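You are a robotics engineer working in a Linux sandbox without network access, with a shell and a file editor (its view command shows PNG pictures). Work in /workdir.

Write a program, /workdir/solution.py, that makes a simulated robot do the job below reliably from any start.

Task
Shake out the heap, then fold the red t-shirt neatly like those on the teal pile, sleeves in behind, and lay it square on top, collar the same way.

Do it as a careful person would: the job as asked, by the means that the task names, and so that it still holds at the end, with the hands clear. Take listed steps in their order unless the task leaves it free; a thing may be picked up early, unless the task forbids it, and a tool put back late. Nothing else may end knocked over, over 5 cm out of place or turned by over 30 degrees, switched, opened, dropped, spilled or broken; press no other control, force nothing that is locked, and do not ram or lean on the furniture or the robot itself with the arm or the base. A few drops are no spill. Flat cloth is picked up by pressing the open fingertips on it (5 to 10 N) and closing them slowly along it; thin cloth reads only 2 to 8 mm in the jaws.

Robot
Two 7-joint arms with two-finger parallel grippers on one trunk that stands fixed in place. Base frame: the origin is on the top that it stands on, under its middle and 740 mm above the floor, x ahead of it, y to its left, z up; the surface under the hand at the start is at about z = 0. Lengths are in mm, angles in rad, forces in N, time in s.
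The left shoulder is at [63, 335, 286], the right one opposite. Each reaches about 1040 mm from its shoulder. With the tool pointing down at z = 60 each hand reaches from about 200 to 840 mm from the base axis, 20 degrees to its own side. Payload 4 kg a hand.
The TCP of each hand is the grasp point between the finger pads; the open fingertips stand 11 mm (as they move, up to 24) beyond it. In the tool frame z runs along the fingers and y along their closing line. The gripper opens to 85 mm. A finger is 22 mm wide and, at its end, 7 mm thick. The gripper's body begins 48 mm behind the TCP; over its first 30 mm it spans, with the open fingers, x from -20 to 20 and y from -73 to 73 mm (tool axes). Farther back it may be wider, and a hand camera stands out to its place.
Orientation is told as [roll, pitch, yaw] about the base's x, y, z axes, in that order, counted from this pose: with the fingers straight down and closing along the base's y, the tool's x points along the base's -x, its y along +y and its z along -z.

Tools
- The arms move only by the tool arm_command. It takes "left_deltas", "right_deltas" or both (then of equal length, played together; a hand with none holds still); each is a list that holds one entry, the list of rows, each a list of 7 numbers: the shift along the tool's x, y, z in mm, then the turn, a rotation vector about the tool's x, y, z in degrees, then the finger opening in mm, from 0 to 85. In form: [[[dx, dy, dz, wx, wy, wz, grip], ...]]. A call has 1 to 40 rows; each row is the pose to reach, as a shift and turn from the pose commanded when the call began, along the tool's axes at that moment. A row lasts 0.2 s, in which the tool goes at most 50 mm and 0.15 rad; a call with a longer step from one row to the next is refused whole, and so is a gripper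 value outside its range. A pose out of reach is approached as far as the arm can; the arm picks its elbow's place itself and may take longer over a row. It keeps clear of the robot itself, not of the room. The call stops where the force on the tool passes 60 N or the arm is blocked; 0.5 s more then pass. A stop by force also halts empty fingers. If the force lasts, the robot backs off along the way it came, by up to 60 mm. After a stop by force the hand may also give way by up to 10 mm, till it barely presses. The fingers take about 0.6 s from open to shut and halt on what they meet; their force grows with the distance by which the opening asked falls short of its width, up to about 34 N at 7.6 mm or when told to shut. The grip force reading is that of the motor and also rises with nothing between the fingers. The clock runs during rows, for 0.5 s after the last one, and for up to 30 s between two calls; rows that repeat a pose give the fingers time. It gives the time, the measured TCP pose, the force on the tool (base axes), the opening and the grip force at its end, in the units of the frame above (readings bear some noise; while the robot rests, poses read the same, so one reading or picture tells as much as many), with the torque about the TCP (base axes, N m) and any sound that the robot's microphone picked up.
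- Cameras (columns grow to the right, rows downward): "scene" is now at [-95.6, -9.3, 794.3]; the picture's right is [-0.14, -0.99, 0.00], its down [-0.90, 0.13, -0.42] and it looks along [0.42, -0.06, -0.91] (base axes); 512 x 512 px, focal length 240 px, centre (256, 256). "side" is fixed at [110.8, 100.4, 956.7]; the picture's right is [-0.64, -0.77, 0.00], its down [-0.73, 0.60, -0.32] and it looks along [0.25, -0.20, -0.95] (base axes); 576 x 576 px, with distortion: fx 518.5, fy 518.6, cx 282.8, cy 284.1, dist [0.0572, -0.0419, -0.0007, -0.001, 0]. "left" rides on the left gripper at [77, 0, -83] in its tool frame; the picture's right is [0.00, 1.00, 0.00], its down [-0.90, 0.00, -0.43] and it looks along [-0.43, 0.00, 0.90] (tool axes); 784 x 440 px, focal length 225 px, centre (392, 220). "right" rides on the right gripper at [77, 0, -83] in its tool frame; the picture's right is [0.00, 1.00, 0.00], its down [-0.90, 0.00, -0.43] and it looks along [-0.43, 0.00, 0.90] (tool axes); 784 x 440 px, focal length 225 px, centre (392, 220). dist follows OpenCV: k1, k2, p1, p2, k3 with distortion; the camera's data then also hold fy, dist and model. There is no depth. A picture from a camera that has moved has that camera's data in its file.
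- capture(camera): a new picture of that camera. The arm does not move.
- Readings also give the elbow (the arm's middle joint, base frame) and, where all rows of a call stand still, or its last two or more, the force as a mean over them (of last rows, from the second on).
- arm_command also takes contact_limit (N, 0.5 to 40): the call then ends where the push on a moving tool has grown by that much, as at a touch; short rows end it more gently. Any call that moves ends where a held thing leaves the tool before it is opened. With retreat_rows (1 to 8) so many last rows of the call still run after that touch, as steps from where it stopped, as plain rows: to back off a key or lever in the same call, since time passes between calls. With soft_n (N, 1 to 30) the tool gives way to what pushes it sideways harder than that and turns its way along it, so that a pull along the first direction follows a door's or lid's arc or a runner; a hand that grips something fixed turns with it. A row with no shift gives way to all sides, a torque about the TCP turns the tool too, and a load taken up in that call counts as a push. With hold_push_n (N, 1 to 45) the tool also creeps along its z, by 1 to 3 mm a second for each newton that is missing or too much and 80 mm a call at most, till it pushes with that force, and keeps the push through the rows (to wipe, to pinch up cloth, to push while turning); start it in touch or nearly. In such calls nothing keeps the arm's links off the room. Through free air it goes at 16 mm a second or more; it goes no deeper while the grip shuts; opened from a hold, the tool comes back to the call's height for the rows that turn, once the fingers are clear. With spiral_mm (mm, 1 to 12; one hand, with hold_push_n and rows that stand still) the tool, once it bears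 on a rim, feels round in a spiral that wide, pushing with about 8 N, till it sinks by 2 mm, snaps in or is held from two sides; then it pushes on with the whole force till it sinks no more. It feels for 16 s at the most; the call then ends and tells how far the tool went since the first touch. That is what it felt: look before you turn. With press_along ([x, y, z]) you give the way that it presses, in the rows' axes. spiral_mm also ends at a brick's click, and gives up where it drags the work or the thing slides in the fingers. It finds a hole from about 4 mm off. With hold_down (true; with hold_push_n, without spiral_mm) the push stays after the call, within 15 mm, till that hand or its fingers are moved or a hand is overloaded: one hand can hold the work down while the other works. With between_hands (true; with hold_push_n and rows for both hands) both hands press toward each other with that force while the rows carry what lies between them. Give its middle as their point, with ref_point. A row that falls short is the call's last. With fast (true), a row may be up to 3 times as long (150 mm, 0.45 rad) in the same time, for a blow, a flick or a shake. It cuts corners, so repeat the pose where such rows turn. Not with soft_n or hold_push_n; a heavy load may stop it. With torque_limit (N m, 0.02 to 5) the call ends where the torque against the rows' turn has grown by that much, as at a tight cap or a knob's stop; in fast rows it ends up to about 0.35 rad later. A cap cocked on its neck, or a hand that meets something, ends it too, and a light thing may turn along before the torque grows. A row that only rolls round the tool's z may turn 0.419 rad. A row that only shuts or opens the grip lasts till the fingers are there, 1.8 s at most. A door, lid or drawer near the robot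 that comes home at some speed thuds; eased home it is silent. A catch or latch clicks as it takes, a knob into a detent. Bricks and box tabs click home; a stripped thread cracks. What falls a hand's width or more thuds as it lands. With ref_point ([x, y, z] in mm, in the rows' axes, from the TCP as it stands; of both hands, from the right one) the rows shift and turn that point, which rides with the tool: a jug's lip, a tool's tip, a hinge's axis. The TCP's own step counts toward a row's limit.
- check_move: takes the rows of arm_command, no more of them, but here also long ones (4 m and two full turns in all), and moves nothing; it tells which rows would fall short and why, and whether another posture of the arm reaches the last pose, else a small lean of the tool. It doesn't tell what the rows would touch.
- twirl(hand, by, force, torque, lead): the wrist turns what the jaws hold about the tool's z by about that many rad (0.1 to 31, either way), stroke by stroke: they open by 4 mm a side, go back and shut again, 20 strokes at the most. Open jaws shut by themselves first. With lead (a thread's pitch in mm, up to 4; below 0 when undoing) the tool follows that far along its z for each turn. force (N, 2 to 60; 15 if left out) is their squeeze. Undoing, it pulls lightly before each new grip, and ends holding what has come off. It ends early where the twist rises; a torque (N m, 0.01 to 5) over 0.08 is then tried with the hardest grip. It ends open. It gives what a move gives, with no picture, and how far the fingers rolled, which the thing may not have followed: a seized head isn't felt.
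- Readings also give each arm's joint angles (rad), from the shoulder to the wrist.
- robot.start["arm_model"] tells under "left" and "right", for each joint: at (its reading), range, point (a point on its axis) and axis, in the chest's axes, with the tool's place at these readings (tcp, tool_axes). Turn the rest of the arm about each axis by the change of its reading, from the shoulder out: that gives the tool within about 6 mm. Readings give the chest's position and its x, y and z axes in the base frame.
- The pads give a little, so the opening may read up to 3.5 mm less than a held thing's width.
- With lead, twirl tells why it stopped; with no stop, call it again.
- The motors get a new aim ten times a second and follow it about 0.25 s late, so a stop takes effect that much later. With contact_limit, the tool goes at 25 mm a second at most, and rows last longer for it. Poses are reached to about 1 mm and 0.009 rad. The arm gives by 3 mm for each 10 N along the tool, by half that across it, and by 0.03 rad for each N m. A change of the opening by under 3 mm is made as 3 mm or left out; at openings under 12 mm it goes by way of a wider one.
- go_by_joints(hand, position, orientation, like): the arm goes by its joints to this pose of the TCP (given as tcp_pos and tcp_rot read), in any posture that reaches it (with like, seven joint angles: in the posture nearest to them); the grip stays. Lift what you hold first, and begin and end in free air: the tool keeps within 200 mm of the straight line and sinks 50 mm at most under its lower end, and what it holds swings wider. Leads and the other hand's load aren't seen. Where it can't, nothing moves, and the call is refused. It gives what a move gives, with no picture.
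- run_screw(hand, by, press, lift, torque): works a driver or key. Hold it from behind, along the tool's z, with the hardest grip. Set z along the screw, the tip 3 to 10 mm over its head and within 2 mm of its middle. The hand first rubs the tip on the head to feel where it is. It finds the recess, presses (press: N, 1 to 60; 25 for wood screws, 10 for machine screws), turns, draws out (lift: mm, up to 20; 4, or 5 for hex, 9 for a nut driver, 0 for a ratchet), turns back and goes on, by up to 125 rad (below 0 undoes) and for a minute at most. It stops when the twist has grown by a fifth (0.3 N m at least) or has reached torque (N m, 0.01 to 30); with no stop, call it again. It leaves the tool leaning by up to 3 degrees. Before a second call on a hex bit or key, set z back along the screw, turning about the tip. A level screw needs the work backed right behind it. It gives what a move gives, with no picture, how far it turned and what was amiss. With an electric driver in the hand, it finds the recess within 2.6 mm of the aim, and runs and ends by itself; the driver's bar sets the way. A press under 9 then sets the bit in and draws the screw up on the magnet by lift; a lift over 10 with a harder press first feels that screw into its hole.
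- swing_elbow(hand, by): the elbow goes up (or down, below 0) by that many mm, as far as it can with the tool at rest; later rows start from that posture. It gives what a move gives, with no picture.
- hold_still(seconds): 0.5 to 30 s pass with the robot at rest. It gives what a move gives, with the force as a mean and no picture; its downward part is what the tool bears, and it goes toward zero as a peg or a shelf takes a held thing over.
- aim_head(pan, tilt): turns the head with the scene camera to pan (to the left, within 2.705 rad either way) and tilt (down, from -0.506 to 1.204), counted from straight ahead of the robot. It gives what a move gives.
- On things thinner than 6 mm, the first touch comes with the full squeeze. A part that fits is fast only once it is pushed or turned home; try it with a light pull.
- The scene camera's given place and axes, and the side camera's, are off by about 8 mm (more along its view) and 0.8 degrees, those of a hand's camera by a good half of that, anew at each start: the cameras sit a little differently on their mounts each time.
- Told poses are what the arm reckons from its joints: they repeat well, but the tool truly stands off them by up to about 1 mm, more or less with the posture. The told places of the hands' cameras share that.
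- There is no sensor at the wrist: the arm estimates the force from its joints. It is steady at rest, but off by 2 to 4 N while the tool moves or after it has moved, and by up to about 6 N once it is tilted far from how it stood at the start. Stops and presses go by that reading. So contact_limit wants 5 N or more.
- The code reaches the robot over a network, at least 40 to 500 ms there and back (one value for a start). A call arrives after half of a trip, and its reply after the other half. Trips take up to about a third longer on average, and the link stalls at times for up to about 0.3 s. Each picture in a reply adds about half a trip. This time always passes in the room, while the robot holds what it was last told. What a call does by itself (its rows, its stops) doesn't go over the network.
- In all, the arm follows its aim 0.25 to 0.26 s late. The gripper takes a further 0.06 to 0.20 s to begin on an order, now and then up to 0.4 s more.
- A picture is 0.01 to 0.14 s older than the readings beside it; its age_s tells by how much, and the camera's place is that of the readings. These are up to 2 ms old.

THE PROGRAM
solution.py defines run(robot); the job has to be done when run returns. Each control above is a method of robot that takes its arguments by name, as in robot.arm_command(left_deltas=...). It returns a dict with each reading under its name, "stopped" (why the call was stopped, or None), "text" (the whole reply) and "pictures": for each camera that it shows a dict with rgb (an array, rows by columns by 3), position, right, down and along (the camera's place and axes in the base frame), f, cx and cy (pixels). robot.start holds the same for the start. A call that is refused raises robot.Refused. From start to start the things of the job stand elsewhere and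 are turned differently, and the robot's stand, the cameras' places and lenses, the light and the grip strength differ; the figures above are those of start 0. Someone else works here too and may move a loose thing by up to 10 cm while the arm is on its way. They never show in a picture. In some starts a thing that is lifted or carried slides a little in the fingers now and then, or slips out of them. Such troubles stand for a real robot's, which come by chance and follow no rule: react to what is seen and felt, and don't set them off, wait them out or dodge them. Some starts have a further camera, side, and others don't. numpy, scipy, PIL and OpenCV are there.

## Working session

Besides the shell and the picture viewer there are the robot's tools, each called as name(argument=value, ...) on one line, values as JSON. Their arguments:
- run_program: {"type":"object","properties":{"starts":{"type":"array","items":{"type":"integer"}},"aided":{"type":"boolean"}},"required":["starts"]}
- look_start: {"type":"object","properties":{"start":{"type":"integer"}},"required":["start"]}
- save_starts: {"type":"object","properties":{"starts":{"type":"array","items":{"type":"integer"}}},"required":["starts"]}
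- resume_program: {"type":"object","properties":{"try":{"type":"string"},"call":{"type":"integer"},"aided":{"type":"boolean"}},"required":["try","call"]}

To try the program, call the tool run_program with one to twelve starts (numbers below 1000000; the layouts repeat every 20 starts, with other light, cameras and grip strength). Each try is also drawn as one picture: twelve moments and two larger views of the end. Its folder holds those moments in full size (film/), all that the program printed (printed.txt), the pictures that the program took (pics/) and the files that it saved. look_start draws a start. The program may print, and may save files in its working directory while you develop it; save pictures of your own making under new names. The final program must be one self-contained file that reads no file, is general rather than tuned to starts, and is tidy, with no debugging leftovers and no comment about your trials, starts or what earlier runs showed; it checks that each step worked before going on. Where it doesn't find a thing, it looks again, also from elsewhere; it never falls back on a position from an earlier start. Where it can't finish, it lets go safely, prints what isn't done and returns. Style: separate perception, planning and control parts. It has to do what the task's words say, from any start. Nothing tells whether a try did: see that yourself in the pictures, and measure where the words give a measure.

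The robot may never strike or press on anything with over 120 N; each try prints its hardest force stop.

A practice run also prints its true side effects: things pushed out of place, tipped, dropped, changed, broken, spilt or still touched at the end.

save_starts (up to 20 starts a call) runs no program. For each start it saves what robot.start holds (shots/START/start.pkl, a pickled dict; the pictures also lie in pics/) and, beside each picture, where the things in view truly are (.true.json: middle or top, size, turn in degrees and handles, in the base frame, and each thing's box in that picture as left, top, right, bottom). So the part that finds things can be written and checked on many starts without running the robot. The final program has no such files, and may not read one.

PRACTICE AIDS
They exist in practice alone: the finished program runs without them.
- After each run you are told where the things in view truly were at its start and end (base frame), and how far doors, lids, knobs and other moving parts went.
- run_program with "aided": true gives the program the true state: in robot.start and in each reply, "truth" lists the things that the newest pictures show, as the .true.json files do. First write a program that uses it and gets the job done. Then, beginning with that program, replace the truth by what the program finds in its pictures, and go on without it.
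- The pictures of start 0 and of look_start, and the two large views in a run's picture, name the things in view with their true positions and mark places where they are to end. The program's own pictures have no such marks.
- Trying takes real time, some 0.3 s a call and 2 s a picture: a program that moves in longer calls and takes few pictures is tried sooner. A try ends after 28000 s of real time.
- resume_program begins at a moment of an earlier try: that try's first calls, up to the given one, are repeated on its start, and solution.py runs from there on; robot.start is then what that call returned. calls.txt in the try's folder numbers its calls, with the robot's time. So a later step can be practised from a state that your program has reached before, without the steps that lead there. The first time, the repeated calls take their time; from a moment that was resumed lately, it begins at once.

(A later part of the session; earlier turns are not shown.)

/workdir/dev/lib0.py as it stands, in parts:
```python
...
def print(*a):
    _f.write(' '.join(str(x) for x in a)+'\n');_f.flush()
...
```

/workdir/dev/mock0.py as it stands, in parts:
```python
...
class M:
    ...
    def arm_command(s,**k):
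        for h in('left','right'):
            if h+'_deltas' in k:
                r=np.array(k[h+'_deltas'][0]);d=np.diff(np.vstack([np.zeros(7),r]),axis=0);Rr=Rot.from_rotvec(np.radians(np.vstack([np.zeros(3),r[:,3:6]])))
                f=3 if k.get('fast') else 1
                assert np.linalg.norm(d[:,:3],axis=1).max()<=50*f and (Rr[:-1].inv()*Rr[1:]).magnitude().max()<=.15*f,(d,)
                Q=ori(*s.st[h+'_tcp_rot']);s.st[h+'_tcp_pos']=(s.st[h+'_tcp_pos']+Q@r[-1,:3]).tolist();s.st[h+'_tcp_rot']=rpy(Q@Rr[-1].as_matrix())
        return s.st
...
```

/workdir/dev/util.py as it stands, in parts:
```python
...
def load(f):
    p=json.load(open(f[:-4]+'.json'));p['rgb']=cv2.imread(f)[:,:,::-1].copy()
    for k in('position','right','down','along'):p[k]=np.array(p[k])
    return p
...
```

View /workdir/tmp/o.jpg

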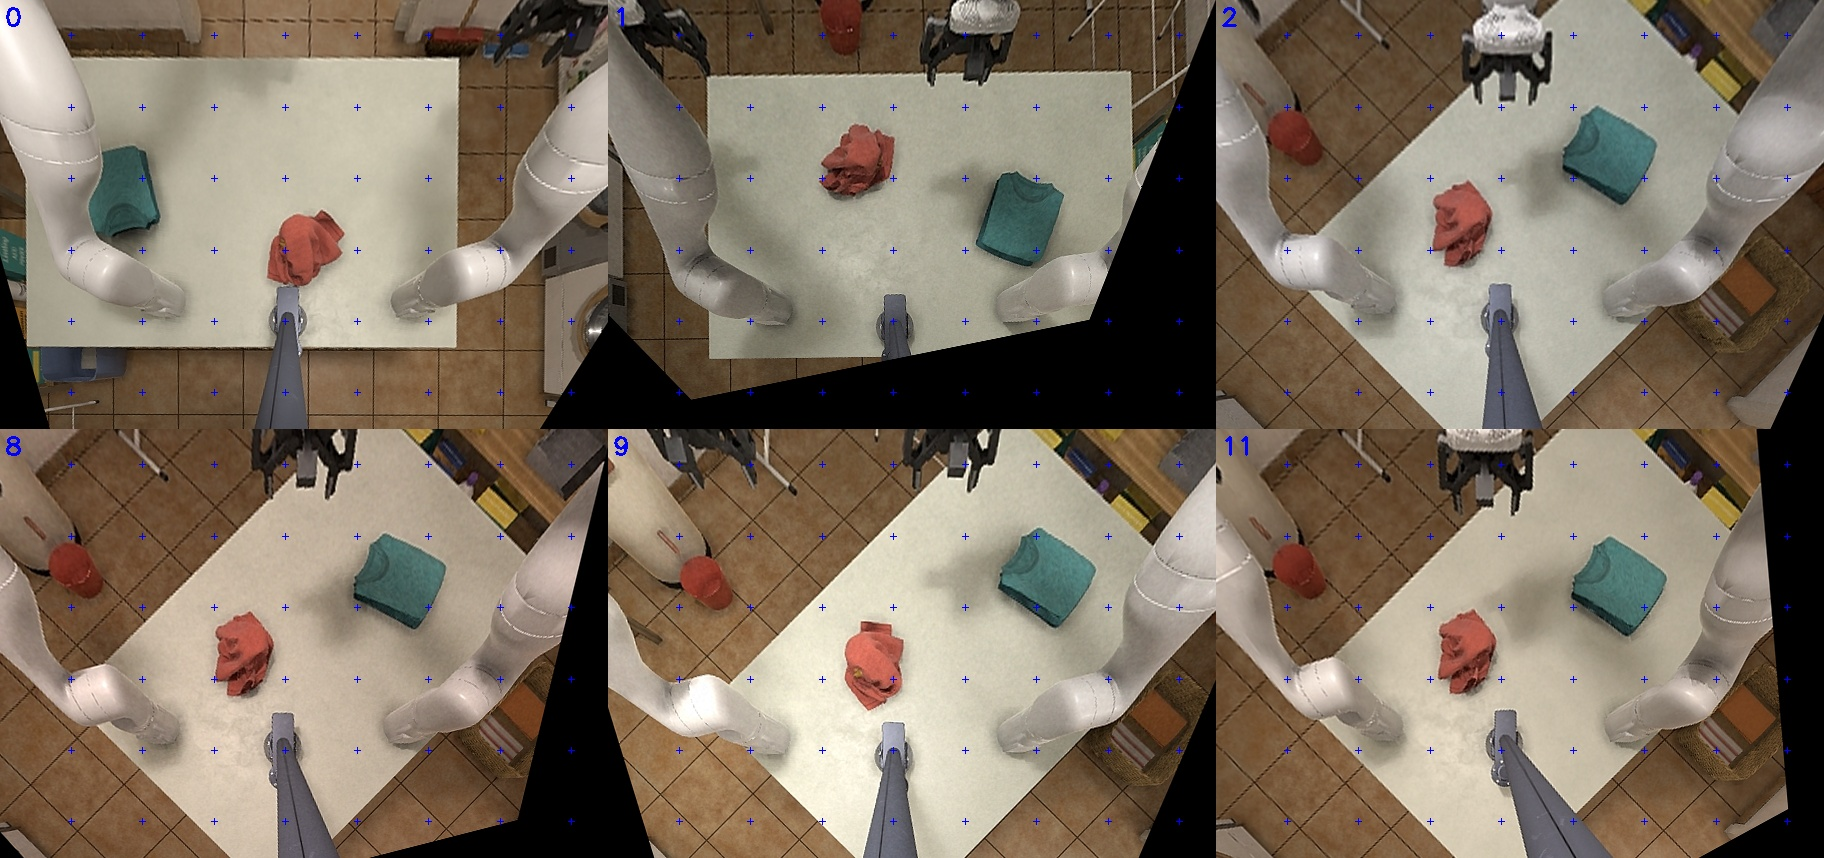

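View /workdir/tmp/o2.jpg

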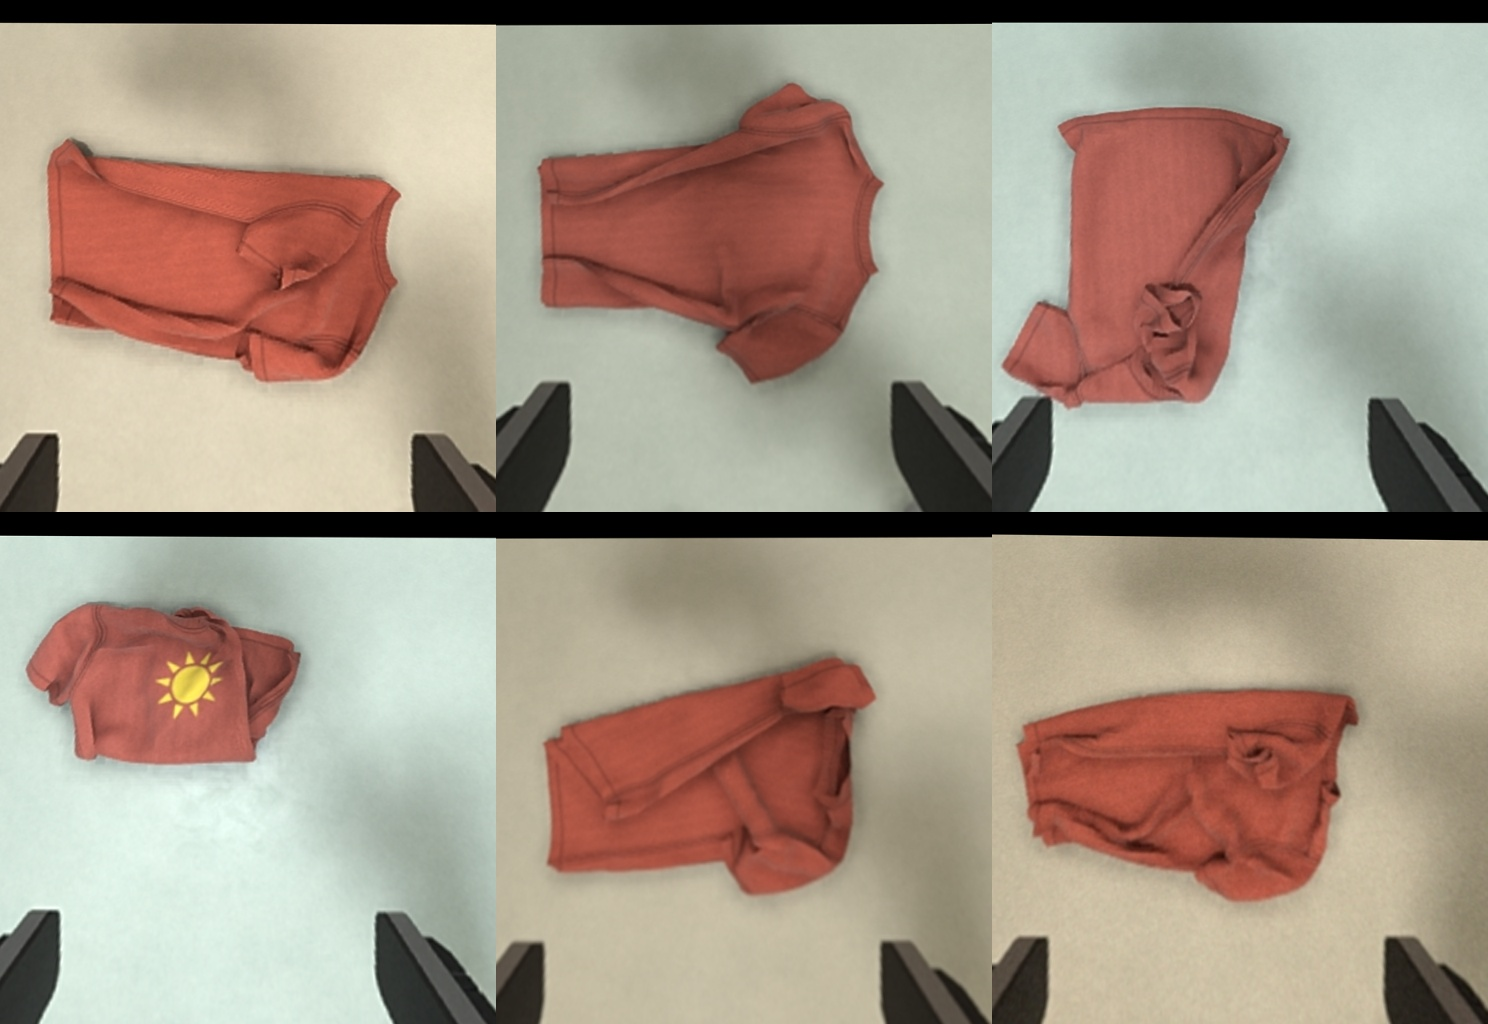

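```bash
cd /workdir; python3 - <<'E'
import pickle,numpy as np
s=pickle.load(open('shots/0/start.pkl','rb'))
for h in('left','right'):
    m=s['arm_model'][h]
    for k in m: print(h,k,np.round(np.array(m[k]),2).tolist())
print(s.keys())
E
grep -h "pinch rows" runs/008*/log.txt | cut -c1-140 | head -40; grep -h -B1 "OFF\|!" runs/008*/log.txt | cut -c1-220 | head -50
```

```text
left at [0.5, 0.67, -0.16, 0.86, 0.1, 1.61, 2.52]
left range [[-3.05, 3.05], [-2.2, 2.2], [-3.05, 3.05], [0.03, 2.53], [-3.05, 3.05], [-2.04, 2.04], [-3.05, 3.05]]
left point [[60.0, 330.0, -128.3], [62.6, 334.7, 0.0], [180.6, 277.8, 164.8], [291.8, 210.2, 330.2], [457.3, 83.7, 339.6], [543.2, 21.9, 344.1], [543.2, 21.7, 176.7]]
left axis [[0.0, 0.0, -1.0], [0.48, 0.88, 0.0], [0.55, -0.3, 0.78], [0.58, 0.81, -0.1], [0.81, -0.58, 0.04], [0.58, 0.81, -0.0], [0.0, -0.0, -1.0]]
#5 pinch rows 2 real 27.5 clk 24.6  l [420, 400, 324] F[-1, -2, -1] w85.2/0.0 r [229, -125, 27] F[0, -1, 8] w2.1/34.4
#9 pinch rows 2 real 77.7 clk 42.3  l [488, 145, 27] F[-1, -1, 7] w6.3/5.0 r [420, -270, 54] F[0, 0, -1] w2.1/33.9
#15 pinch rows 2 real 75.8 clk 64.7  l [507, -31, 27] F[-3, -1, 7] w3.9/13.3 r [352, -196, 27] F[1, 1, 6] w2.7/33.6
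#5 pinch rows 2 real 17.1 clk 22.2  l [420, 400, 324] F[-1, -2, 0] w85.2/0.1 r [229, -125, 27] F[-1, 0, 5] w2.3/27.0
#9 pinch rows 2 real 24.1 clk 37.3  l [456, 188, 27] F[0, -1, 6] w3.2/26.3 r [419, -271, 54] F[0, 1, 0] w2.3/27.1
#15 pinch rows 2 real 69.7 clk 60.5  l [493, -42, 26] F[-4, -2, 8] w5.6/4.2 r [341, -212, 27] F[1, 1, 7] w6.8/2.9
#5 pinch rows 2 real 14.6 clk 23.0  l [420, 400, 324] F[0, -1, 3] w85.3/0.1 r [150, 26, 27] F[-1, 0, 8] w2.5/22.7
#9 pinch rows 2 real 23.6 clk 36.6  l [377, 154, 27] F[1, 3, 6] w3.6/22.8 r [420, -270, 53] F[-1, 2, 0] w2.5/23.4
#15 pinch rows 2 real 20.5 clk 56.3  l [538, -65, 27] F[-1, 3, 6] w2.2/22.6 r [375, -228, 27] F[-2, 0, 8] w3.2/23.1
#21 pinch rows 2 real 16.2 clk 79.5  l [294, 135, 26] F[0, 4, 7] w2.2/22.6 r [241, -149, 25] F[0, 0, 2] w0.0/18.5
#27 pinch rows 2 real 20.3 clk 97.5  l [594, 137, 26] F[-1, 1, 7] w2.2/23.2 r [652, -145, 24] F[-4, 0, 8] w0.0/18.6
#5 pinch rows 2 real 75.9 clk 26.8  l [420, 400, 324] F[2, 0, 0] w85.0/0.0 r [151, 26, 26] F[1, 0, 7] w2.8/14.3
#9 pinch rows 2 real 24.9 clk 42.9  l [387, 175, 26] F[-1, -1, 6] w2.8/36.1 r [420, -270, 54] F[0, -1, -2] w2.4/14.3
#15 pinch rows 2 real 57.4 clk 68.3  l [510, -68, 26] F[-2, 0, 7] w3.5/33.3 r [357, -238, 26] F[1, 1, 7] w3.1/8.6
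#21 pinch rows 2 real 27.3 clk 93.0  l [274, -210, 26] F[0, 1, 6] w0.0/29.3 r [553, -147, 24] F[-3, -2, 8] w0.0/25.3
#5 pinch rows 2 real 19.2 clk 24.5  l [420, 400, 324] F[0, -2, 2] w85.2/0.0 r [229, -125, 27] F[1, -1, 6] w3.3/19.7
#9 pinch rows 2 real 27.9 clk 38.4  l [391, 172, 26] F[-1, -1, 7] w3.3/19.7 r [420, -270, 53] F[1, 0, 0] w3.3/19.8
#15 pinch rows 2 real 94.2 clk 61.0  l [498, 22, 29] F[0, -1, 7] w6.9/9.4 r [439, -200, 26] F[-1, 0, 6] w2.4/19.9
#21 pinch rows 2 real 2.0 clk 85.8  l [367, -223, 27] F[-1, -1, 2] w0.0/15.8 r [108, -101, 26] F[0, 1, 0] w0.0/14.4
#27 pinch rows 2 real 28.2 clk 105.6  l [467, 176, 27] F[-1, 0, 8] w3.6/20.0 r [178, 189, 24] F[1, -2, 7] w0.0/16.0
#33 pinch rows 2 real 55.7 clk 128.2  l [517, 26, 28] F[-2, 8, 7] w7.2/7.0 r [484, -114, 27] F[1, -6, 7] w2.4/7.4
#5 pinch rows 2 real 37.9 clk 22.6  l [420, 400, 324] F[2, -2, 1] w85.2/0.0 r [151, 26, 27] F[2, -1, 7] w3.6/19.9
#9 pinch rows 2 real 63.8 clk 41.1  l [398, 143, 27] F[-1, 0, 8] w4.8/2.4 r [420, -271, 52] F[2, 0, 0] w3.3/19.8
#15 pinch rows 2 real 60.5 clk 64.0  l [512, -72, 27] F[-1, 1, 8] w4.8/4.9 r [358, -241, 27] F[3, 1, 7] w3.6/20.2
#21 pinch rows 2 real 32.3 clk 86.8  l [592, 26, 27] F[-1, -1, 8] w2.1/19.8 r [557, -262, 24] F[-1, -1, 8] w0.0/16.0
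#5 pinch rows 2 real 14.7 clk 21.5  l [420, 400, 324] F[2, 0, -1] w85.2/0.1 r [229, -125, 27] F[1, -2, 5] w2.0/28.7
#9 pinch rows 2 real 22.9 clk 35.8  l [492, 159, 27] F[0, 2, 8] w2.3/28.1 r [420, -270, 54] F[0, 0, 1] w2.0/28.5
#15 pinch rows 2 real 30.4 clk 55.2  l [517, -57, 27] F[1, 1, 6] w2.9/25.8 r [347, -212, 27] F[0, -2, 9] w2.9/28.5
#21 pinch rows 2 real 2.2 clk 78.9  l [624, 153, 24] F[1, 2, 3] w0.0/23.4 r [344, 218, 25] F[1, 1, 1] w0.0/21.3
#27 pinch rows 2 real 16.0 clk 98.1  l [329, -192, 27] F[0, 1, 7] w2.3/28.5 r [613, -146, 28] F[1, -1, 1] w0.0/22.3
#33 pinch rows 2 real 26.7 clk 116.5  l [255, 85, 28] F[1, 1, 6] w4.0/28.5 r [250, -51, 29] F[0, -3, 6] w2.9/29.1
#5 pinch rows 2 real 66.2 clk 28.7  l [420, 400, 324] F[2, 0, 0] w85.2/0.1 r [150, 26, 26] F[2, 0, 7] w2.8/9.5
#9 pinch rows 2 real 65.0 clk 47.3  l [395, 177, 27] F[0, 0, 7] w5.2/2.9 r [420, -271, 53] F[0, 1, 0] w2.4/9.3
#15 pinch rows 2 real 62.1 clk 72.2  l [504, -57, 26] F[0, 2, 6] w3.2/4.1 r [352, -229, 26] F[0, 1, 7] w7.2/2.9
#21 pinch rows 2 real 87.4 clk 100.5  l [603, 82, 26] F[-1, 1, 7] w2.4/21.4 r [616, -207, 28] F[0, 1, 7] w6.0/4.1
#27 pinch rows 2 real 2.1 clk 119.4  l [204, -16, 24] F[0, 2, 3] w0.0/17.7 r [324, -278, 25] F[1, 1, -1] w0.0/17.8
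#5 pinch rows 2 real 27.6 clk 23.0  l [420, 400, 324] F[0, -2, 1] w85.2/0.1 r [229, -125, 27] F[-3, -1, 6] w2.4/22.0
#9 pinch rows 2 real 61.4 clk 42.9  l [510, 190, 26] F[-1, 1, 7] w6.8/3.0 r [420, -270, 54] F[-2, 0, 0] w2.0/22.9
#15 pinch rows 2 real 60.1 clk 67.2  l [510, -46, 26] F[0, 0, 7] w6.8/2.1 r [349, -209, 27] F[-2, -1, 6] w2.4/7.9
#5 pinch rows 2 real 26.7 clk 21.9  l [420, 400, 324] F[1, -3, -2] w85.2/0.0 r [230, -125, 26] F[-1, 0, 7] w2.4/40.0
#20 approach rows 18 real 7.3 clk 87.0  l [440, 184, 163] F[-3, -1, 2] w35.1/0.1 r [688, 47, 180] F[-1, -2, 0] w35.7/0.0
    ! right hand out of reach, approached as far as the arm can: row 14 (row 14: joint 4 at its end (1 is at the shoulder); short by 8.0 mm and 0.017 rad)
   OFF right [-14.  -7. 149.]
--
  File "/workdir/dev/lib1.py", line 76, in rows
    print('   OFF',h,(p-s.cmd[h][0]).round());s.cmd[h]=(p,R);s.at[h][:3]=p+TIP*R[:,2];raise RuntimeError('off')
--
#20 approach rows 20 real 8.1 clk 84.9  l [678, 70, 131] F[-1, 0, -2] w35.2/0.1 r [399, 138, 154] F[-2, 0, 1] w35.2/0.2
    ! right hand out of reach, approached as far as the arm can: row 17 (row 17: the arm would meet the other arm; short by 22.0 mm and 0.017 rad)
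   OFF left [ -0.   2. 100.]
--
  File "/workdir/dev/lib1.py", line 76, in rows
    print('   OFF',h,(p-s.cmd[h][0]).round());s.cmd[h]=(p,R);s.at[h][:3]=p+TIP*R[:,2];raise RuntimeError('off')
--
#32 approach rows 24 real 10.8 clk 122.7  l [438, -141, 252] F[-1, 6, 0] w39.6/0.1 r [514, -217, 252] F[-2, -3, 1] w40.3/0.3
    ! left hand out of reach, approached as far as the arm can: row 18 (row 18: the arm would meet the other arm; short by 33.0 mm and 0.0 rad)
   OFF left [ 59.  92. 220.]
--
  File "/workdir/dev/lib1.py", line 76, in rows
    print('   OFF',h,(p-s.cmd[h][0]).round());s.cmd[h]=(p,R);s.at[h][:3]=p+TIP*R[:,2];raise RuntimeError('off')
--
#24 look rows 18 real 7.4 clk 102.1 stopped in row 10 (right hand): the arm was blocked (hand on the other arm); the commanded pose is now the measured one l [383, 37, 196] F[0, -2, 1] w85.0/0.0 r [515, 71, 218] F[0, 1, 
    ! the left forearm leant on something, up to 55 N
    ! stops so far: 1
    ! stopped in row 10 (right hand): the arm was blocked (hand on the other arm); the commanded pose is now the measured one
   OFF left [ -17. -383. -128.]
--
  File "/workdir/dev/lib1.py", line 76, in rows
    print('   OFF',h,(p-s.cmd[h][0]).round());s.cmd[h]=(p,R);s.at[h][:3]=p+TIP*R[:,2];raise RuntimeError('off')
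--
#35 release rows 4 real 9.2 clk 134.2  l [181, 106, 132] F[2, 14, 1] w40.5/0.1 r [147, -32, 131] F[-1, -13, 0] w40.5/0.1
   OFF right [-2. -4. -1.]
--
  File "/workdir/dev/lib1.py", line 76, in rows
    print('   OFF',h,(p-s.cmd[h][0]).round());s.cmd[h]=(p,R);s.at[h][:3]=p+TIP*R[:,2];raise RuntimeError('off')
--
#26 approach rows 22 real 8.7 clk 107.3  l [183, -7, 62] F[1, 1, 2] w34.8/0.0 r [262, -285, 84] F[2, 1, 1] w35.7/0.1
    ! right hand out of reach, approached as far as the arm can: row 21 (row 21: joint 4 at its end (1 is at the shoulder); short by 21.0 mm and 0.0 rad)
   OFF right [ 1. -0. 53.]
--
  File "/workdir/dev/lib1.py", line 76, in rows
    print('   OFF',h,(p-s.cmd[h][0]).round());s.cmd[h]=(p,R);s.at[h][:3]=p+TIP*R[:,2];raise RuntimeError('off')
--
#38 approach rows 21 real 5.8 clk 133.3  l [460, 52, 203] F[2, 2, -4] w55.2/0.0 r [480, -60, 375] F[0, 0, -1] w85.2/0.5
    ! left hand out of reach, approached as far as the arm can: row 17 (row 17: the arm would meet the other arm; short by 37.0 mm and 0.052 rad)
   OFF left [  9.  35. 172.]
--
  File "/workdir/dev/lib1.py", line 76, in rows
    print('   OFF',h,(p-s.cmd[h][0]).round());s.cmd[h]=(p,R);s.at[h][:3]=p+TIP*R[:,2];raise RuntimeError('off')
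--Traceback (most recent call last):
    return bound(*args, **kwds)
numpy._core._exceptions._UFuncOutputCastingError: Cannot cast ufunc 'multiply' output from dtype('float64') to dtype('bool') with casting rule 'same_kind'

During handling of the above exception, another exception occurred:

Traceback (most recent call last):
  File "<stdin>", line 5, in <module>
numpy._core._exceptions._UFuncOutputCastingError: Cannot cast ufunc 'multiply' output from dtype('float64') to dtype('bool') with casting rule 'same_kind'
```

View /workdir/runs/008_start5/film.png

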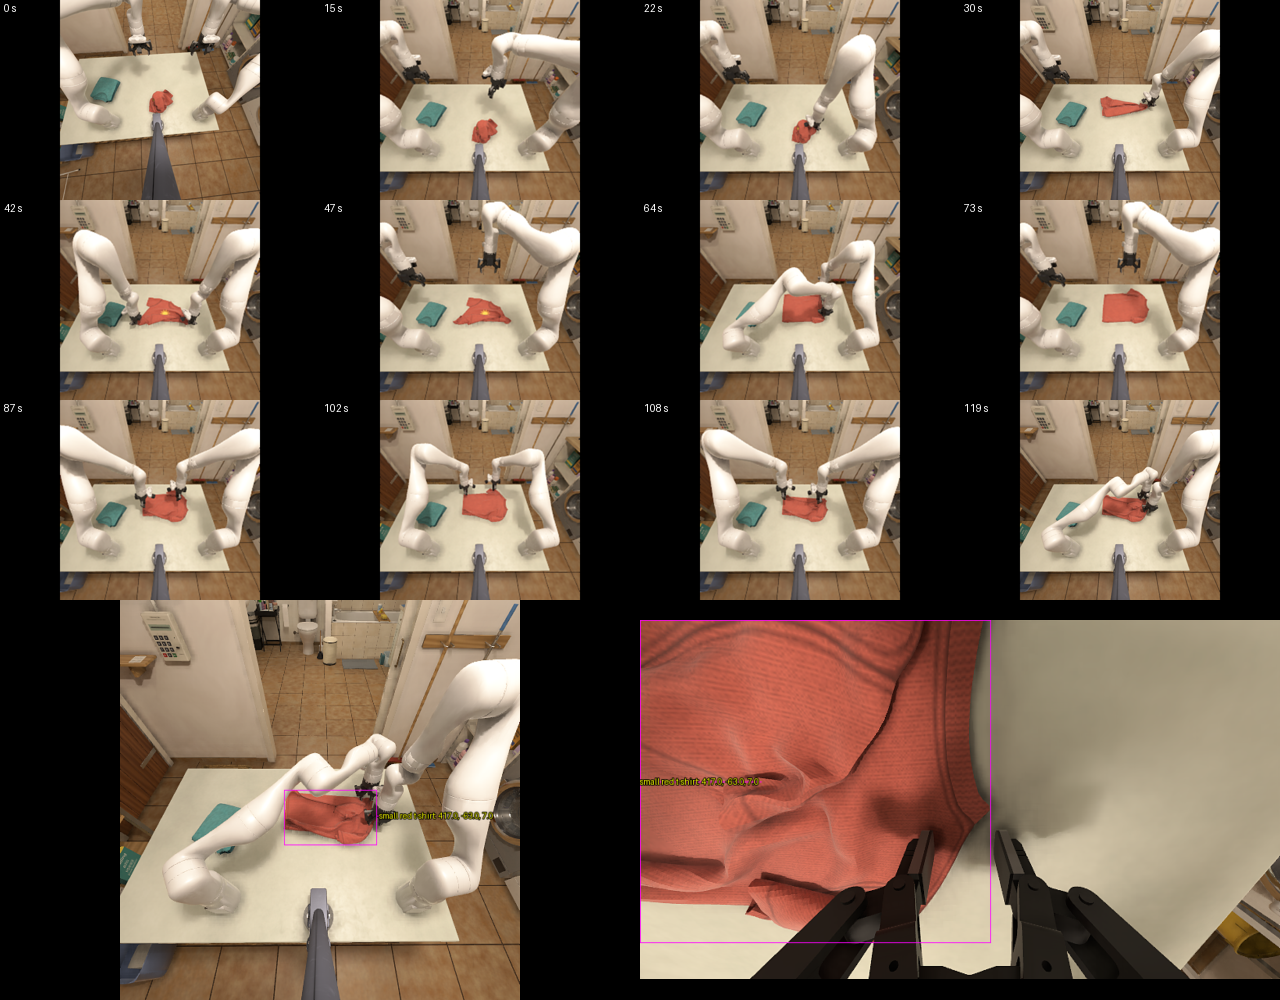

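```bash
mkdir -p /workdir/dev/v2; cd /workdir/dev/v2; cat > motion.py <<'E'
import itertools
import numpy as np
import cv2
from scipy.spatial.transform import Rotation

PI = np.pi
HANDS = ('left', 'right')
SHOULDER = {'left': np.array([62., 332., 286.]), 'right': np.array([62., -332., 286.])}
UPPER_ARM, FOREARM, HAND_LENGTH, TIP = 421., 314., 309.5, 24.
PARK = {'left': np.array([330., 420., 260., .3, 0, 0]), 'right': np.array([330., -420., 260., -.3, 0, 0])}
HAND_BALLS = np.array([(0, 0, -250, 45), (0, 0, -190, 45), (0, 0, -130, 42), (0, 35, -75, 30), (0, -35, -75, 30),
                       (0, 0, -10, 20), (77, 0, -90, 25), (55, 0, -175, 40)], float)
RADII = np.r_[[50.] * 9, [45.] * 5, HAND_BALLS[:, 3]]
CRUISE = 130.


def wrap(angle):
    return (angle + PI) % (2 * PI) - PI


def heading(angle):
    return np.stack([np.cos(angle), np.sin(angle)], -1)


def azimuth(vector):
    return np.arctan2(vector[..., 1], vector[..., 0])


def norm(vector):
    return np.linalg.norm(vector, axis=-1)


def unit(vector):
    return vector / np.maximum(norm(vector), 1e-9)[..., None]


def across(vector):
    return np.stack([-vector[..., 1], vector[..., 0]], -1)


def place(frame, points):
    points, along = np.asarray(points, float), heading(frame[2])
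    return np.asarray(frame[:2]) + points[..., :1] * across(along) + points[..., 1:] * along


def local(frame, points):
    offset, along = np.asarray(points, float) - frame[:2], heading(frame[2])
    return np.stack([offset @ across(along), offset @ along], -1)


def stance(point, z, yaw, lean=(0, 0)):
    return np.array([point[0], point[1], z, yaw, lean[0], lean[1]], float)


def tool_pose(stances):
    flat = np.asarray(stances, float).reshape(-1, 6)
    zero = np.zeros(len(flat))
    turn = Rotation.from_rotvec(np.c_[flat[:, 5], -flat[:, 4], zero]) * Rotation.from_rotvec(np.c_[zero, zero, flat[:, 3]])
    axes = (turn.as_matrix() * [1, -1, -1]).reshape(np.shape(stances)[:-1] + (3, 3))
    return np.asarray(stances)[..., :3] - TIP * axes[..., 2], axes


def outward(hand, stances):
    return azimuth(stances[..., :2] - SHOULDER[hand][:2])


def posture(hand, tcp, axes):
    shoulder = SHOULDER[hand]
    wrist = tcp - HAND_LENGTH * axes[..., 2]
    offset = wrist - shoulder
    span = norm(offset)
    held = np.clip(span, 120, UPPER_ARM + FOREARM - 1)
    rise = (np.arctan2(offset[..., 2], norm(offset[..., :2]))
            + np.arccos((UPPER_ARM ** 2 + held ** 2 - FOREARM ** 2) / (2 * UPPER_ARM * held)))[..., None]
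    elbow = shoulder + UPPER_ARM * np.concatenate([unit(offset[..., :2]) * np.cos(rise), np.sin(rise)], -1)
    bend = np.arccos(np.clip((unit(wrist - elbow) * axes[..., 2]).sum(-1), -1, 1))
    ahead = (offset[..., :2] * unit(tcp[..., :2] - shoulder[:2])).sum(-1)
    return elbow, wrist, np.minimum.reduce([span - 240, 730 - span, (2.03 - bend) * 250, ahead - 80])


def arm_balls(hand, stances):
    tcp, axes = tool_pose(stances)
    elbow, wrist, reach = posture(hand, tcp, axes)
    shoulder = np.broadcast_to(SHOULDER[hand], elbow.shape)[:, None]
    elbow, wrist = elbow[:, None], wrist[:, None]
    balls = np.concatenate([shoulder * [[1, 1, .3], [1, 1, .65]],
                            shoulder + (elbow - shoulder) * np.linspace(0, 1, 7)[:, None],
                            elbow + (wrist - elbow) * np.linspace(.2, 1, 5)[:, None],
                            tcp[:, None] + HAND_BALLS[:, :3] @ axes.transpose(0, 2, 1)], 1)
    post = (norm(balls[..., :2] - [15, 0]) - RADII - 45).min()
    own = (norm(balls[:, -6:, None] - balls[:, None, :4]) - RADII[-6:, None] - 50).min()
    roll = (2.95 - np.abs(stances[:, 3] - outward(hand, stances))).min() * 100
    return balls, min(reach.min(), post, own, roll)


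def gap(first, second):
    return (norm(first[:, :, None] - second[:, None]) - RADII[:, None] - RADII).min()


def clearance(paths):
    arms = [arm_balls(hand, path) for hand, path in paths.items()]
    margins = [margin for _, margin in arms]
    if len(arms) == 2:
        margins.append(gap(arms[0][0], arms[1][0]))
    return min(margins)


def lean_to_reach(hand, stances):
    leans = np.array([0, .1, -.1, .2, -.2, .3, -.3, .4, -.4, .5, -.5, .6, .7, .8, .9, 1, 1.1, 1.2, 1.3])
    options = np.repeat(stances[:, None], len(leans), 1)
    options[..., 4:] += heading(outward(hand, stances))[:, None] * leans[:, None]
    wanted = np.clip(stances[:, 2:3] / 3 + 18, 0, 45)
    best = np.minimum(posture(hand, *tool_pose(options))[2], wanted).argmax(1)
    return options[np.arange(len(stances)), best]


def densify(paths, step=45.):
    counts = 1
    for path in paths.values():
        change = np.diff(path, axis=0)
        length = np.maximum(norm(np.diff(tool_pose(path)[0], axis=0)), norm(change[:, :3]))
        counts = np.maximum(counts, np.ceil(np.maximum(length, norm(change[:, 3:]) * 335) / step).astype(int))
    times = np.concatenate([[0]] + [leg + np.arange(1, n + 1) / n for leg, n in enumerate(counts)])
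    return {hand: np.stack([np.interp(times, np.arange(len(path)), column) for column in path.T], 1)
            for hand, path in paths.items()}


def assign_hands(tracks, hands=None):
    tracks = np.array(tracks, float)
    if len(tracks) == 2:
        between = tracks[1, :, :2] - tracks[0, :, :2]
        apart = unit(between) * np.clip((250 - norm(between)) / 450, 0, .25)[:, None]
        apart[0] *= .5
        tracks[0, :, 4:] += apart
        tracks[1, :, 4:] -= apart
    best = (-np.inf, -np.inf, None)
    for order in [hands] if hands else itertools.permutations(HANDS, len(tracks)):
        paths = {hand: lean_to_reach(hand, track) for hand, track in zip(order, tracks)}
        extra = max(norm(path[[0, -1], 4:] - track[[0, -1], 4:]).max() for path, track in zip(paths.values(), tracks))
        slant = max(norm(path[0, 4:]) for path in paths.values())
        options = []
        for hand, rows in densify(paths, 90).items():
            roll = rows[:, 3] - outward(hand, rows)
            middle = np.floor((roll.max() + roll.min()) / 2 / PI)
            options.append([])
            for flips in (middle, middle + 1):
                shift = np.array([0, 0, 0, PI * flips, 0, 0])
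                options[-1].append((paths[hand] - shift, *arm_balls(hand, rows - shift), np.abs(roll - PI * flips).max()))
        for chosen in itertools.product(*options):
            margin = min([option[2] for option in chosen] + [(.42 - slant) * 150])
            if len(chosen) == 2 and margin > best[1] - 30:
                margin = min(margin, gap(chosen[0][1], chosen[1][1]))
            score = min(margin, 45) - 20 * extra - sum(option[3] for option in chosen)
            if score > best[0]:
                best = (score, margin, {hand: option[0] for hand, option in zip(order, chosen)})
    return best[2], best[1]


def route(hand, start, goal):
    share = np.linspace(0, 1, 7)
    path = start + (goal - start) * share[:, None]
    ends = np.array([start, goal])
    radii = norm(ends[:, :2] - SHOULDER[hand][:2])
    angles = outward(hand, ends)
    path[:, :2] = SHOULDER[hand][:2] + heading(np.interp(share, (0, 1), angles)) * np.interp(share, (0, 1), radii)[:, None]
    path[:, 2] = np.interp(share, (0, 1), np.maximum(ends[:, 2], CRUISE))
    return np.vstack([start, lean_to_reach(hand, path), goal])


def plan_travel(now, goals):
    final = {**now, **goals}
    parked = {hand: PARK[hand] for hand in HANDS}
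    left, right = {'left': final['left']}, {'right': final['right']}
    park_left, park_right = {'left': PARK['left']}, {'right': PARK['right']}
    best = (-np.inf, None)
    for stages in ([goals], [left, right], [right, left], [parked, final], [park_left, right, left],
                   [park_right, left, right], [park_left, park_right, left, right], [park_left, park_right, right, left],
                   [park_right, park_left, left, right], [park_right, park_left, right, left]):
        at, moves, margin = dict(now), [], np.inf
        for stage in stages:
            stage = {hand: goal for hand, goal in stage.items() if np.abs(goal - at[hand]).max() > .01}
            if stage:
                rows = densify({hand: route(hand, at[hand], goal) for hand, goal in stage.items()}, 4.5)
                moves.append(thin(rows))
                margin = min(margin, clearance({**{hand: at[hand][None] for hand in HANDS}, **moves[-1]}))
                at.update(stage)
        if margin > best[0] + 3:
            best = (margin, moves)
        if margin > 20:
            break
    return best[1], best[0]


def thin(rows, step=44.):
    length = np.maximum.reduce([np.maximum(norm(np.diff(tool_pose(path)[0], axis=0)), norm(np.diff(path[:, 3:], axis=0)) * 335)
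                                for path in rows.values()])
    covered = np.r_[0, np.cumsum(length + 1e-6)]
    marks = np.linspace(0, covered[-1], int(covered[-1] / step) + 2)
    return {hand: np.stack([np.interp(marks, covered, column) for column in path.T], 1) for hand, path in rows.items()}
E
cat > control.py <<'E'
from motion import *
import time
_f=open('log.txt','w')
def print(*a):
    _f.write(' '.join(str(x) for x in a)+'\n');_f.flush()
DOWN = np.diag([-1., 1., -1.])


class Trouble(Exception):
    pass


def joint_angles(model, chest, tcp, axes, guess):
    points, spins = np.array(model['point']) + chest, unit(np.array(model['axis']))
    angles, limits = np.array(guess, float), np.array(model['range'])
    for step in range(60):
        turn, shift, places, ways = np.eye(3), np.zeros(3), [], []
        for point, spin, joint in zip(points, spins, Rotation.from_rotvec(spins * (angles - model['at'])[:, None]).as_matrix()):
            places.append(turn @ point + shift)
            ways.append(turn @ spin)
            shift, turn = shift + turn @ (point - joint @ point), turn @ joint
        reached = turn @ (model['tcp'] + chest) + shift
        error = np.r_[(tcp - reached) / 300, Rotation.from_matrix(axes @ np.array(model['tool_axes']) @ turn.T).as_rotvec()]
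        jacobian = np.vstack([np.cross(ways, reached - np.array(places)).T / 300, np.transpose(ways)])
        inverse = jacobian.T @ np.linalg.inv(jacobian @ jacobian.T + 1e-3 * np.eye(6))
        change = inverse @ error - (np.eye(7) - inverse @ jacobian)[:, 2] * .3 * angles[2] * (step < 50)
        angles = np.clip(angles + change * min(1, .3 / max(np.abs(change).max(), 1e-9)), *limits.T)
    return angles


class Arms:
    def __init__(self, robot):
        self.robot, self.state = robot, robot.start
        self.at, self.opening = {}, dict.fromkeys(HANDS, 85.)

    def log(s,t0,what):
        st=s.state
        print('#%d %s real %.1f clk %.1f'%(s.robot._n-1,what,time.time()-t0,st['clock']),st['stopped'] or '',*['%s %s F%s w%s/%s'%(h[0],[round(x) for x in st[h+'_tcp_pos']],[round(x) for x in st[h+'_wrist_force']],st[h+'_grip_width'],st[h+'_grasp_force']) for h in HANDS])
        for l in st['text'].split('\n'):
            if not l.startswith(('left_','right_','clock','chest','head')) and 'allow a turn' not in l: print('    !',l)

    def measured(self, hand):
        return np.array(self.state[hand + '_tcp_pos'], float), Rotation.from_euler('xyz', self.state[hand + '_tcp_rot']).as_matrix() @ DOWN

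    def resync(self, hand):
        tcp, axes = self.measured(hand)
        fingers = axes[:, 2]
        lean = unit(fingers[:2]) * np.arccos(np.clip(-fingers[2], -1, 1))
        yaw = azimuth(Rotation.from_rotvec([-lean[1], lean[0], 0]).apply(axes[:, 0]))
        now = np.r_[tcp + TIP * fingers, yaw, lean]
        now[3] = outward(hand, now) + wrap(yaw - outward(hand, now))
        self.at[hand] = now

    def go_by_joints(self, hand, goal):
        tcp, axes = tool_pose(goal)
        model = self.robot.start['arm_model'][hand]
        guess = [outward(hand, goal) * model['axis'][0][2], .5, 0, 1.4, 0, 1.2, 0]
        like = joint_angles(model, np.array(self.robot.start['chest position']), tcp, axes, guess)
        t0=time.time()
        self.state = self.robot.go_by_joints(hand=hand, position=tcp.tolist(), like=like.tolist(),
                                             orientation=Rotation.from_matrix(axes @ DOWN).as_euler('xyz').tolist())
        self.log(t0,'joints')
        self.at[hand] = goal.copy()

    def send(self, rows, opening=None, what='', **options):
        count = len(next(iter(rows.values())))
        openings = {hand: np.broadcast_to(self.opening[hand] if opening is None else opening, count) for hand in rows}
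        for first in range(0, count, 40):
            part, deltas = slice(first, first + 40), {}
            for hand, path in rows.items():
                tcp, axes = tool_pose(path[part])
                base, base_axes = tool_pose(self.at[hand])
                turns = np.degrees(Rotation.from_matrix(base_axes.T @ axes).as_rotvec())
                deltas[hand + '_deltas'] = [np.c_[(tcp - base) @ base_axes, turns, openings[hand][part]].tolist()]
            t0=time.time()
            self.state = self.robot.arm_command(**deltas, **options)
            self.log(t0,what+' %d'%len(tcp))
            astray = bool(self.state['stopped']) or 'out of reach' in self.state['text']
            for hand, path in rows.items():
                self.at[hand], self.opening[hand] = path[part][-1].copy(), float(openings[hand][part][-1])
                (tcp, axes), (aim, aim_axes) = self.measured(hand), tool_pose(self.at[hand])
                force = np.array(self.state[hand + '_wrist_force'])
                if 'hold_push_n' in options:
                    self.at[hand][:3] += aim_axes[:, 2] * ((tcp - aim) @ aim_axes[:, 2] + 2)
                elif norm(tcp - aim) > 15 or Rotation.from_matrix(axes.T @ aim_axes).magnitude() > .1:
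                    astray = True
                elif norm(force) < 4:
                    self.at[hand][:3] += (tcp - aim) / 2
            if astray:
                for hand in rows:
                    self.resync(hand)
                raise Trouble(self.state['stopped'] or 'a hand fell short of its aim')

    def follow(self, paths, step=45., **options):
        rows = densify({hand: np.vstack([self.at[hand], path]) for hand, path in paths.items()}, step)
        self.send({hand: path[1:] for hand, path in rows.items()}, **options)

    def travel(self, goals, opening=None):
        moves, margin = plan_travel(self.at, goals)
        print('   travel',len(moves),'margin %.0f'%margin)
        if margin < -5:
            raise Trouble('no clear way for the arms')
        for rows in moves:
            self.send({hand: path[1:] for hand, path in rows.items()}, opening,what='travel')

    def stay(self, hands, openings, **options):
        self.send({hand: np.array([self.at[hand]] * len(openings)) for hand in hands}, openings, **options)

    def pinch(self, spots, opening=35., height=7.):
        self.travel({**{hand: PARK[hand] for hand in HANDS if hand not in spots and self.opening[hand] > 0},
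                     **{hand: spot + [0, 0, height, 0, 0, 0] for hand, spot in spots.items()}}, opening)
        self.stay(spots, [opening] * 2, hold_push_n=7,what='press')
        self.stay(spots, [opening, 0], hold_push_n=7,what='pinch')
        self.send({hand: self.at[hand] + np.outer([4, 5, 6], [0, 0, 1, 0, 0, 0]) for hand in spots},what='ease')

    def release(self, hands, opening=32.):
        rows = {}
        for hand in hands:
            back = np.r_[-tool_pose(self.at[hand])[1][:, 2], 0, 0, 0]
            rows[hand] = self.at[hand] + np.outer([0, 0, 12, 40], back)
        self.send(rows, opening,what='release')
E
cat > gest.py <<'E'
from motion import *


def carry(grips, goals, turn, trail, hang, yaws, base=0., lead=(0, 0), drag=30., end_lean=.5, end_z=14.):
    grips, goals = np.atleast_2d(grips), np.atleast_2d(goals)
    start, end = grips.mean(0), goals.mean(0)
    top = base + hang + 20
    above = end + trail * (hang + drag)
    lifted = start + np.asarray(lead) * hang * .5
    steps = [(start, 0, 0, 0), (start + (lifted - start) * .3, .4 * hang, 0, 0), (lifted, .9 * hang, .15, 0),
             ((lifted + above) / 2, top, .6, 0), (above, top, 1, 0),
             (end + trail * (.85 * hang + drag * .7), base + .82 * hang, 1, 0),
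             (end + trail * (.5 * hang + drag * .4), base + .4 * hang + 5, 1, .4),
             (end + trail * .18 * hang, base + end_z + .06 * hang, 1, 1), (end, base + end_z, 1, 1)]
    tracks = []
    for grip, goal, yaw in zip(grips, goals, yaws):
        first = local((*start, 0), grip)
        last = local((*end, turn), goal)
        tracks.append([stance(place((*middle, turn * share), first + (last - first) * share), z, yaw + turn * share,
                              trail * end_lean * lean) for middle, z, share, lean in steps])
    return np.array(tracks)


def turn_over(grips, goals, yaws, end_z, rise=.75, end_lean=0.):
    tracks = []
    for grip, goal, yaw, z in zip(grips, goals, yaws, end_z):
        way = goal - grip
        tracks.append([stance(grip + way * (1 - np.cos(phase)) / 2, (rise * norm(way) / 2 + 8) * np.sin(phase) + z * phase / PI,
                              yaw, -unit(way) * end_lean * phase / PI) for phase in np.linspace(0, PI, 9)])
    return np.array(tracks)


def tuck(grips, inward, yaws, over=0., end_lean=.6):
    steps = [(0, 0, 0), (20, 70, 0), (70, 130, 0), (130, 165, 0), (138, 120, .2), (110, 65, .7), (55, 32, 1), (-over, 16, 1)]
    return np.array([[stance(grip + inward * shift, z, yaw, inward * end_lean * lean) for shift, z, lean in steps]
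                     for grip, yaw in zip(grips, yaws)])
E
cat > /workdir/tmp/a.py <<'E'
import sys;sys.path.insert(0,'/workdir/dev/v2')
from gest import *
import time
def frame(c,th): return np.r_[np.array(c)-heading(th)*220,th]
for c in ((400,-50),(440,-20),(370,-20)):
  print(c)
  for deg in range(-180,180,30):
    th=np.radians(deg);f=frame(c,th);d=heading(th);a=across(d);t0=time.time();out=[]
    P=place(f,[(100,40),(-100,40)])
    out.append(assign_hands(carry(P,P,0,d,400,[th,th],lead=d)[:,4:]*1)[1] if 0 else assign_hands(carry(P,P,0,d,400,[th,th],lead=d))[1])
    for s in(1,-1):
        P=place(f,[(s*90,48),(s*90,420)])
        out.append(assign_hands(tuck(P,-s*a,[th+PI/2]*2))[1])
    for s in(1,-1):
        out.append(assign_hands(turn_over(place(f,[(s*215,140),(s*148,420)]),place(f,[(-s*25,140),(s*45,420)]),[th]*2,[10,10]))[1])
    out.append(assign_hands(turn_over(place(f,[(68,50),(-68,50)]),place(f,[(68,400),(-68,400)]),[th+PI/2]*2,[20,20]))[1])
    for pc,pa in(((350,400),PI),((362,458),PI+.5),((335,338),PI-.5)):
        pu=heading(pa);g=np.r_[np.array(pc)+pu*112,pa+PI]
        out.append(assign_hands(carry(place(f,[(68,228),(-68,228)]),place(g,[(68,210),(-68,210)]),wrap(pa+PI-th),pu,220,[th+PI/2]*2,base=42))[1])
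    print(deg,np.round(out),'%.2f'%(time.time()-t0))
E
python3 /workdir/tmp/a.py
```

```text
(400, -50)
-180 [ 37.  30.  32.  35.  52.  31. -62. -10. -62.] 0.07
-150 [  2.  26. -23.  24.  36.  31. -39. -39. -39.] 0.08
-120 [ 14.  25.  -4.  25.  33.  31.  23.  23. -14.] 0.07
-90 [ 31.  63.  13.  63.  33.  27.  28.  31. -14.] 0.07
-60 [-15.  35. -33.  63.  40.  31.  28.  31. -14.] 0.07
-30 [-67.  31.  -6.  63.  49.  31.  28.  31. -14.] 0.07
0 [ -7.  44.  18.  40.  31.  30.  28.  43. -14.] 0.07
30 [-59.  -9.  26.  63.  38.  30.   6.  31. -14.] 0.07
60 [-18. -13.  24.  54.  63.  31.   1.  31. -38.] 0.07
90 [ 17.  33.  63.  27.  63.  27.   1.  31. -38.] 0.08
120 [ 27. -46.  40.  33.  63.  26.   1.  14. -38.] 0.08
150 [ 19. -20.  25.  28.  48.  30. -37. -16. -48.] 0.08
(440, -20)
-180 [ 41.  23.  38.  62.  63.  42. -53. -10. -78.] 0.07
-150 [ 29.  31.  -0.  33.  63.  31. -49. -49. -52.] 0.07
-120 [ 27.  34.   8.  43.  25.  31.   6.   6. -14.] 0.07
-90 [ 33.  49.  31.  63.  20.  34.  28.  31. -14.] 0.07
-60 [  8.  41.   5.  63.  63.  31.  28.  31. -14.] 0.07
-30 [-28.  25.  10.  39.  63.  31.  28.  31. -14.] 0.07
0 [ 31.  26.  29.  23.  26.  44.  28.  43. -14.] 0.07
30 [-30.  14.  35.  63.  30.  31.  17.  31. -14.] 0.07
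60 [  7.  12.  32.  63.  63.  31.   1.  31. -38.] 0.07
90 [ 22.  30.  56.  40.  63.  31.   1.  31. -38.] 0.07
120 [ 36.  -5.  45.  33.  30.  27.   1.   5. -38.] 0.07
150 [ 44.  -5.  37.  62.  42.  31. -59. -29. -49.] 0.06
(370, -20)
-180 [ 44.  15.  29.  26.  28.  27. -53. -10. -78.] 0.04
-150 [-15.  22. -36.  22.  18.  31. -30. -30. -32.] 0.04
-120 [  1.  37. -34.  39.  25.  22.  28.  31. -14.] 0.04
-90 [  7.  63.  16.  63.  25.  30.  28.  31. -14.] 0.04
-60 [-35.  24. -64.  63.  24.  31.  28.  31. -14.] 0.04
-30 [-87.  40. -24.  63.  35.  31.  28.  31. -14.] 0.04
0 [-18.  32.  25.  30.  45.  26.  28.  43. -14.] 0.04
30 [-71. -32.  27.  42.  55.  29.   6.  31. -14.] 0.04
60 [-33. -49.  35.  30.  63.  31.   1.  31. -38.] 0.04
90 [ -5.  23.  63.  18.  63.  34.   1.  23. -38.] 0.04
120 [  5. -77.  27.  29.  58.  28.   1.  13. -38.] 0.04
150 [-19. -26.  31.  28.  31.  29. -27. -21. -41.] 0.04
```

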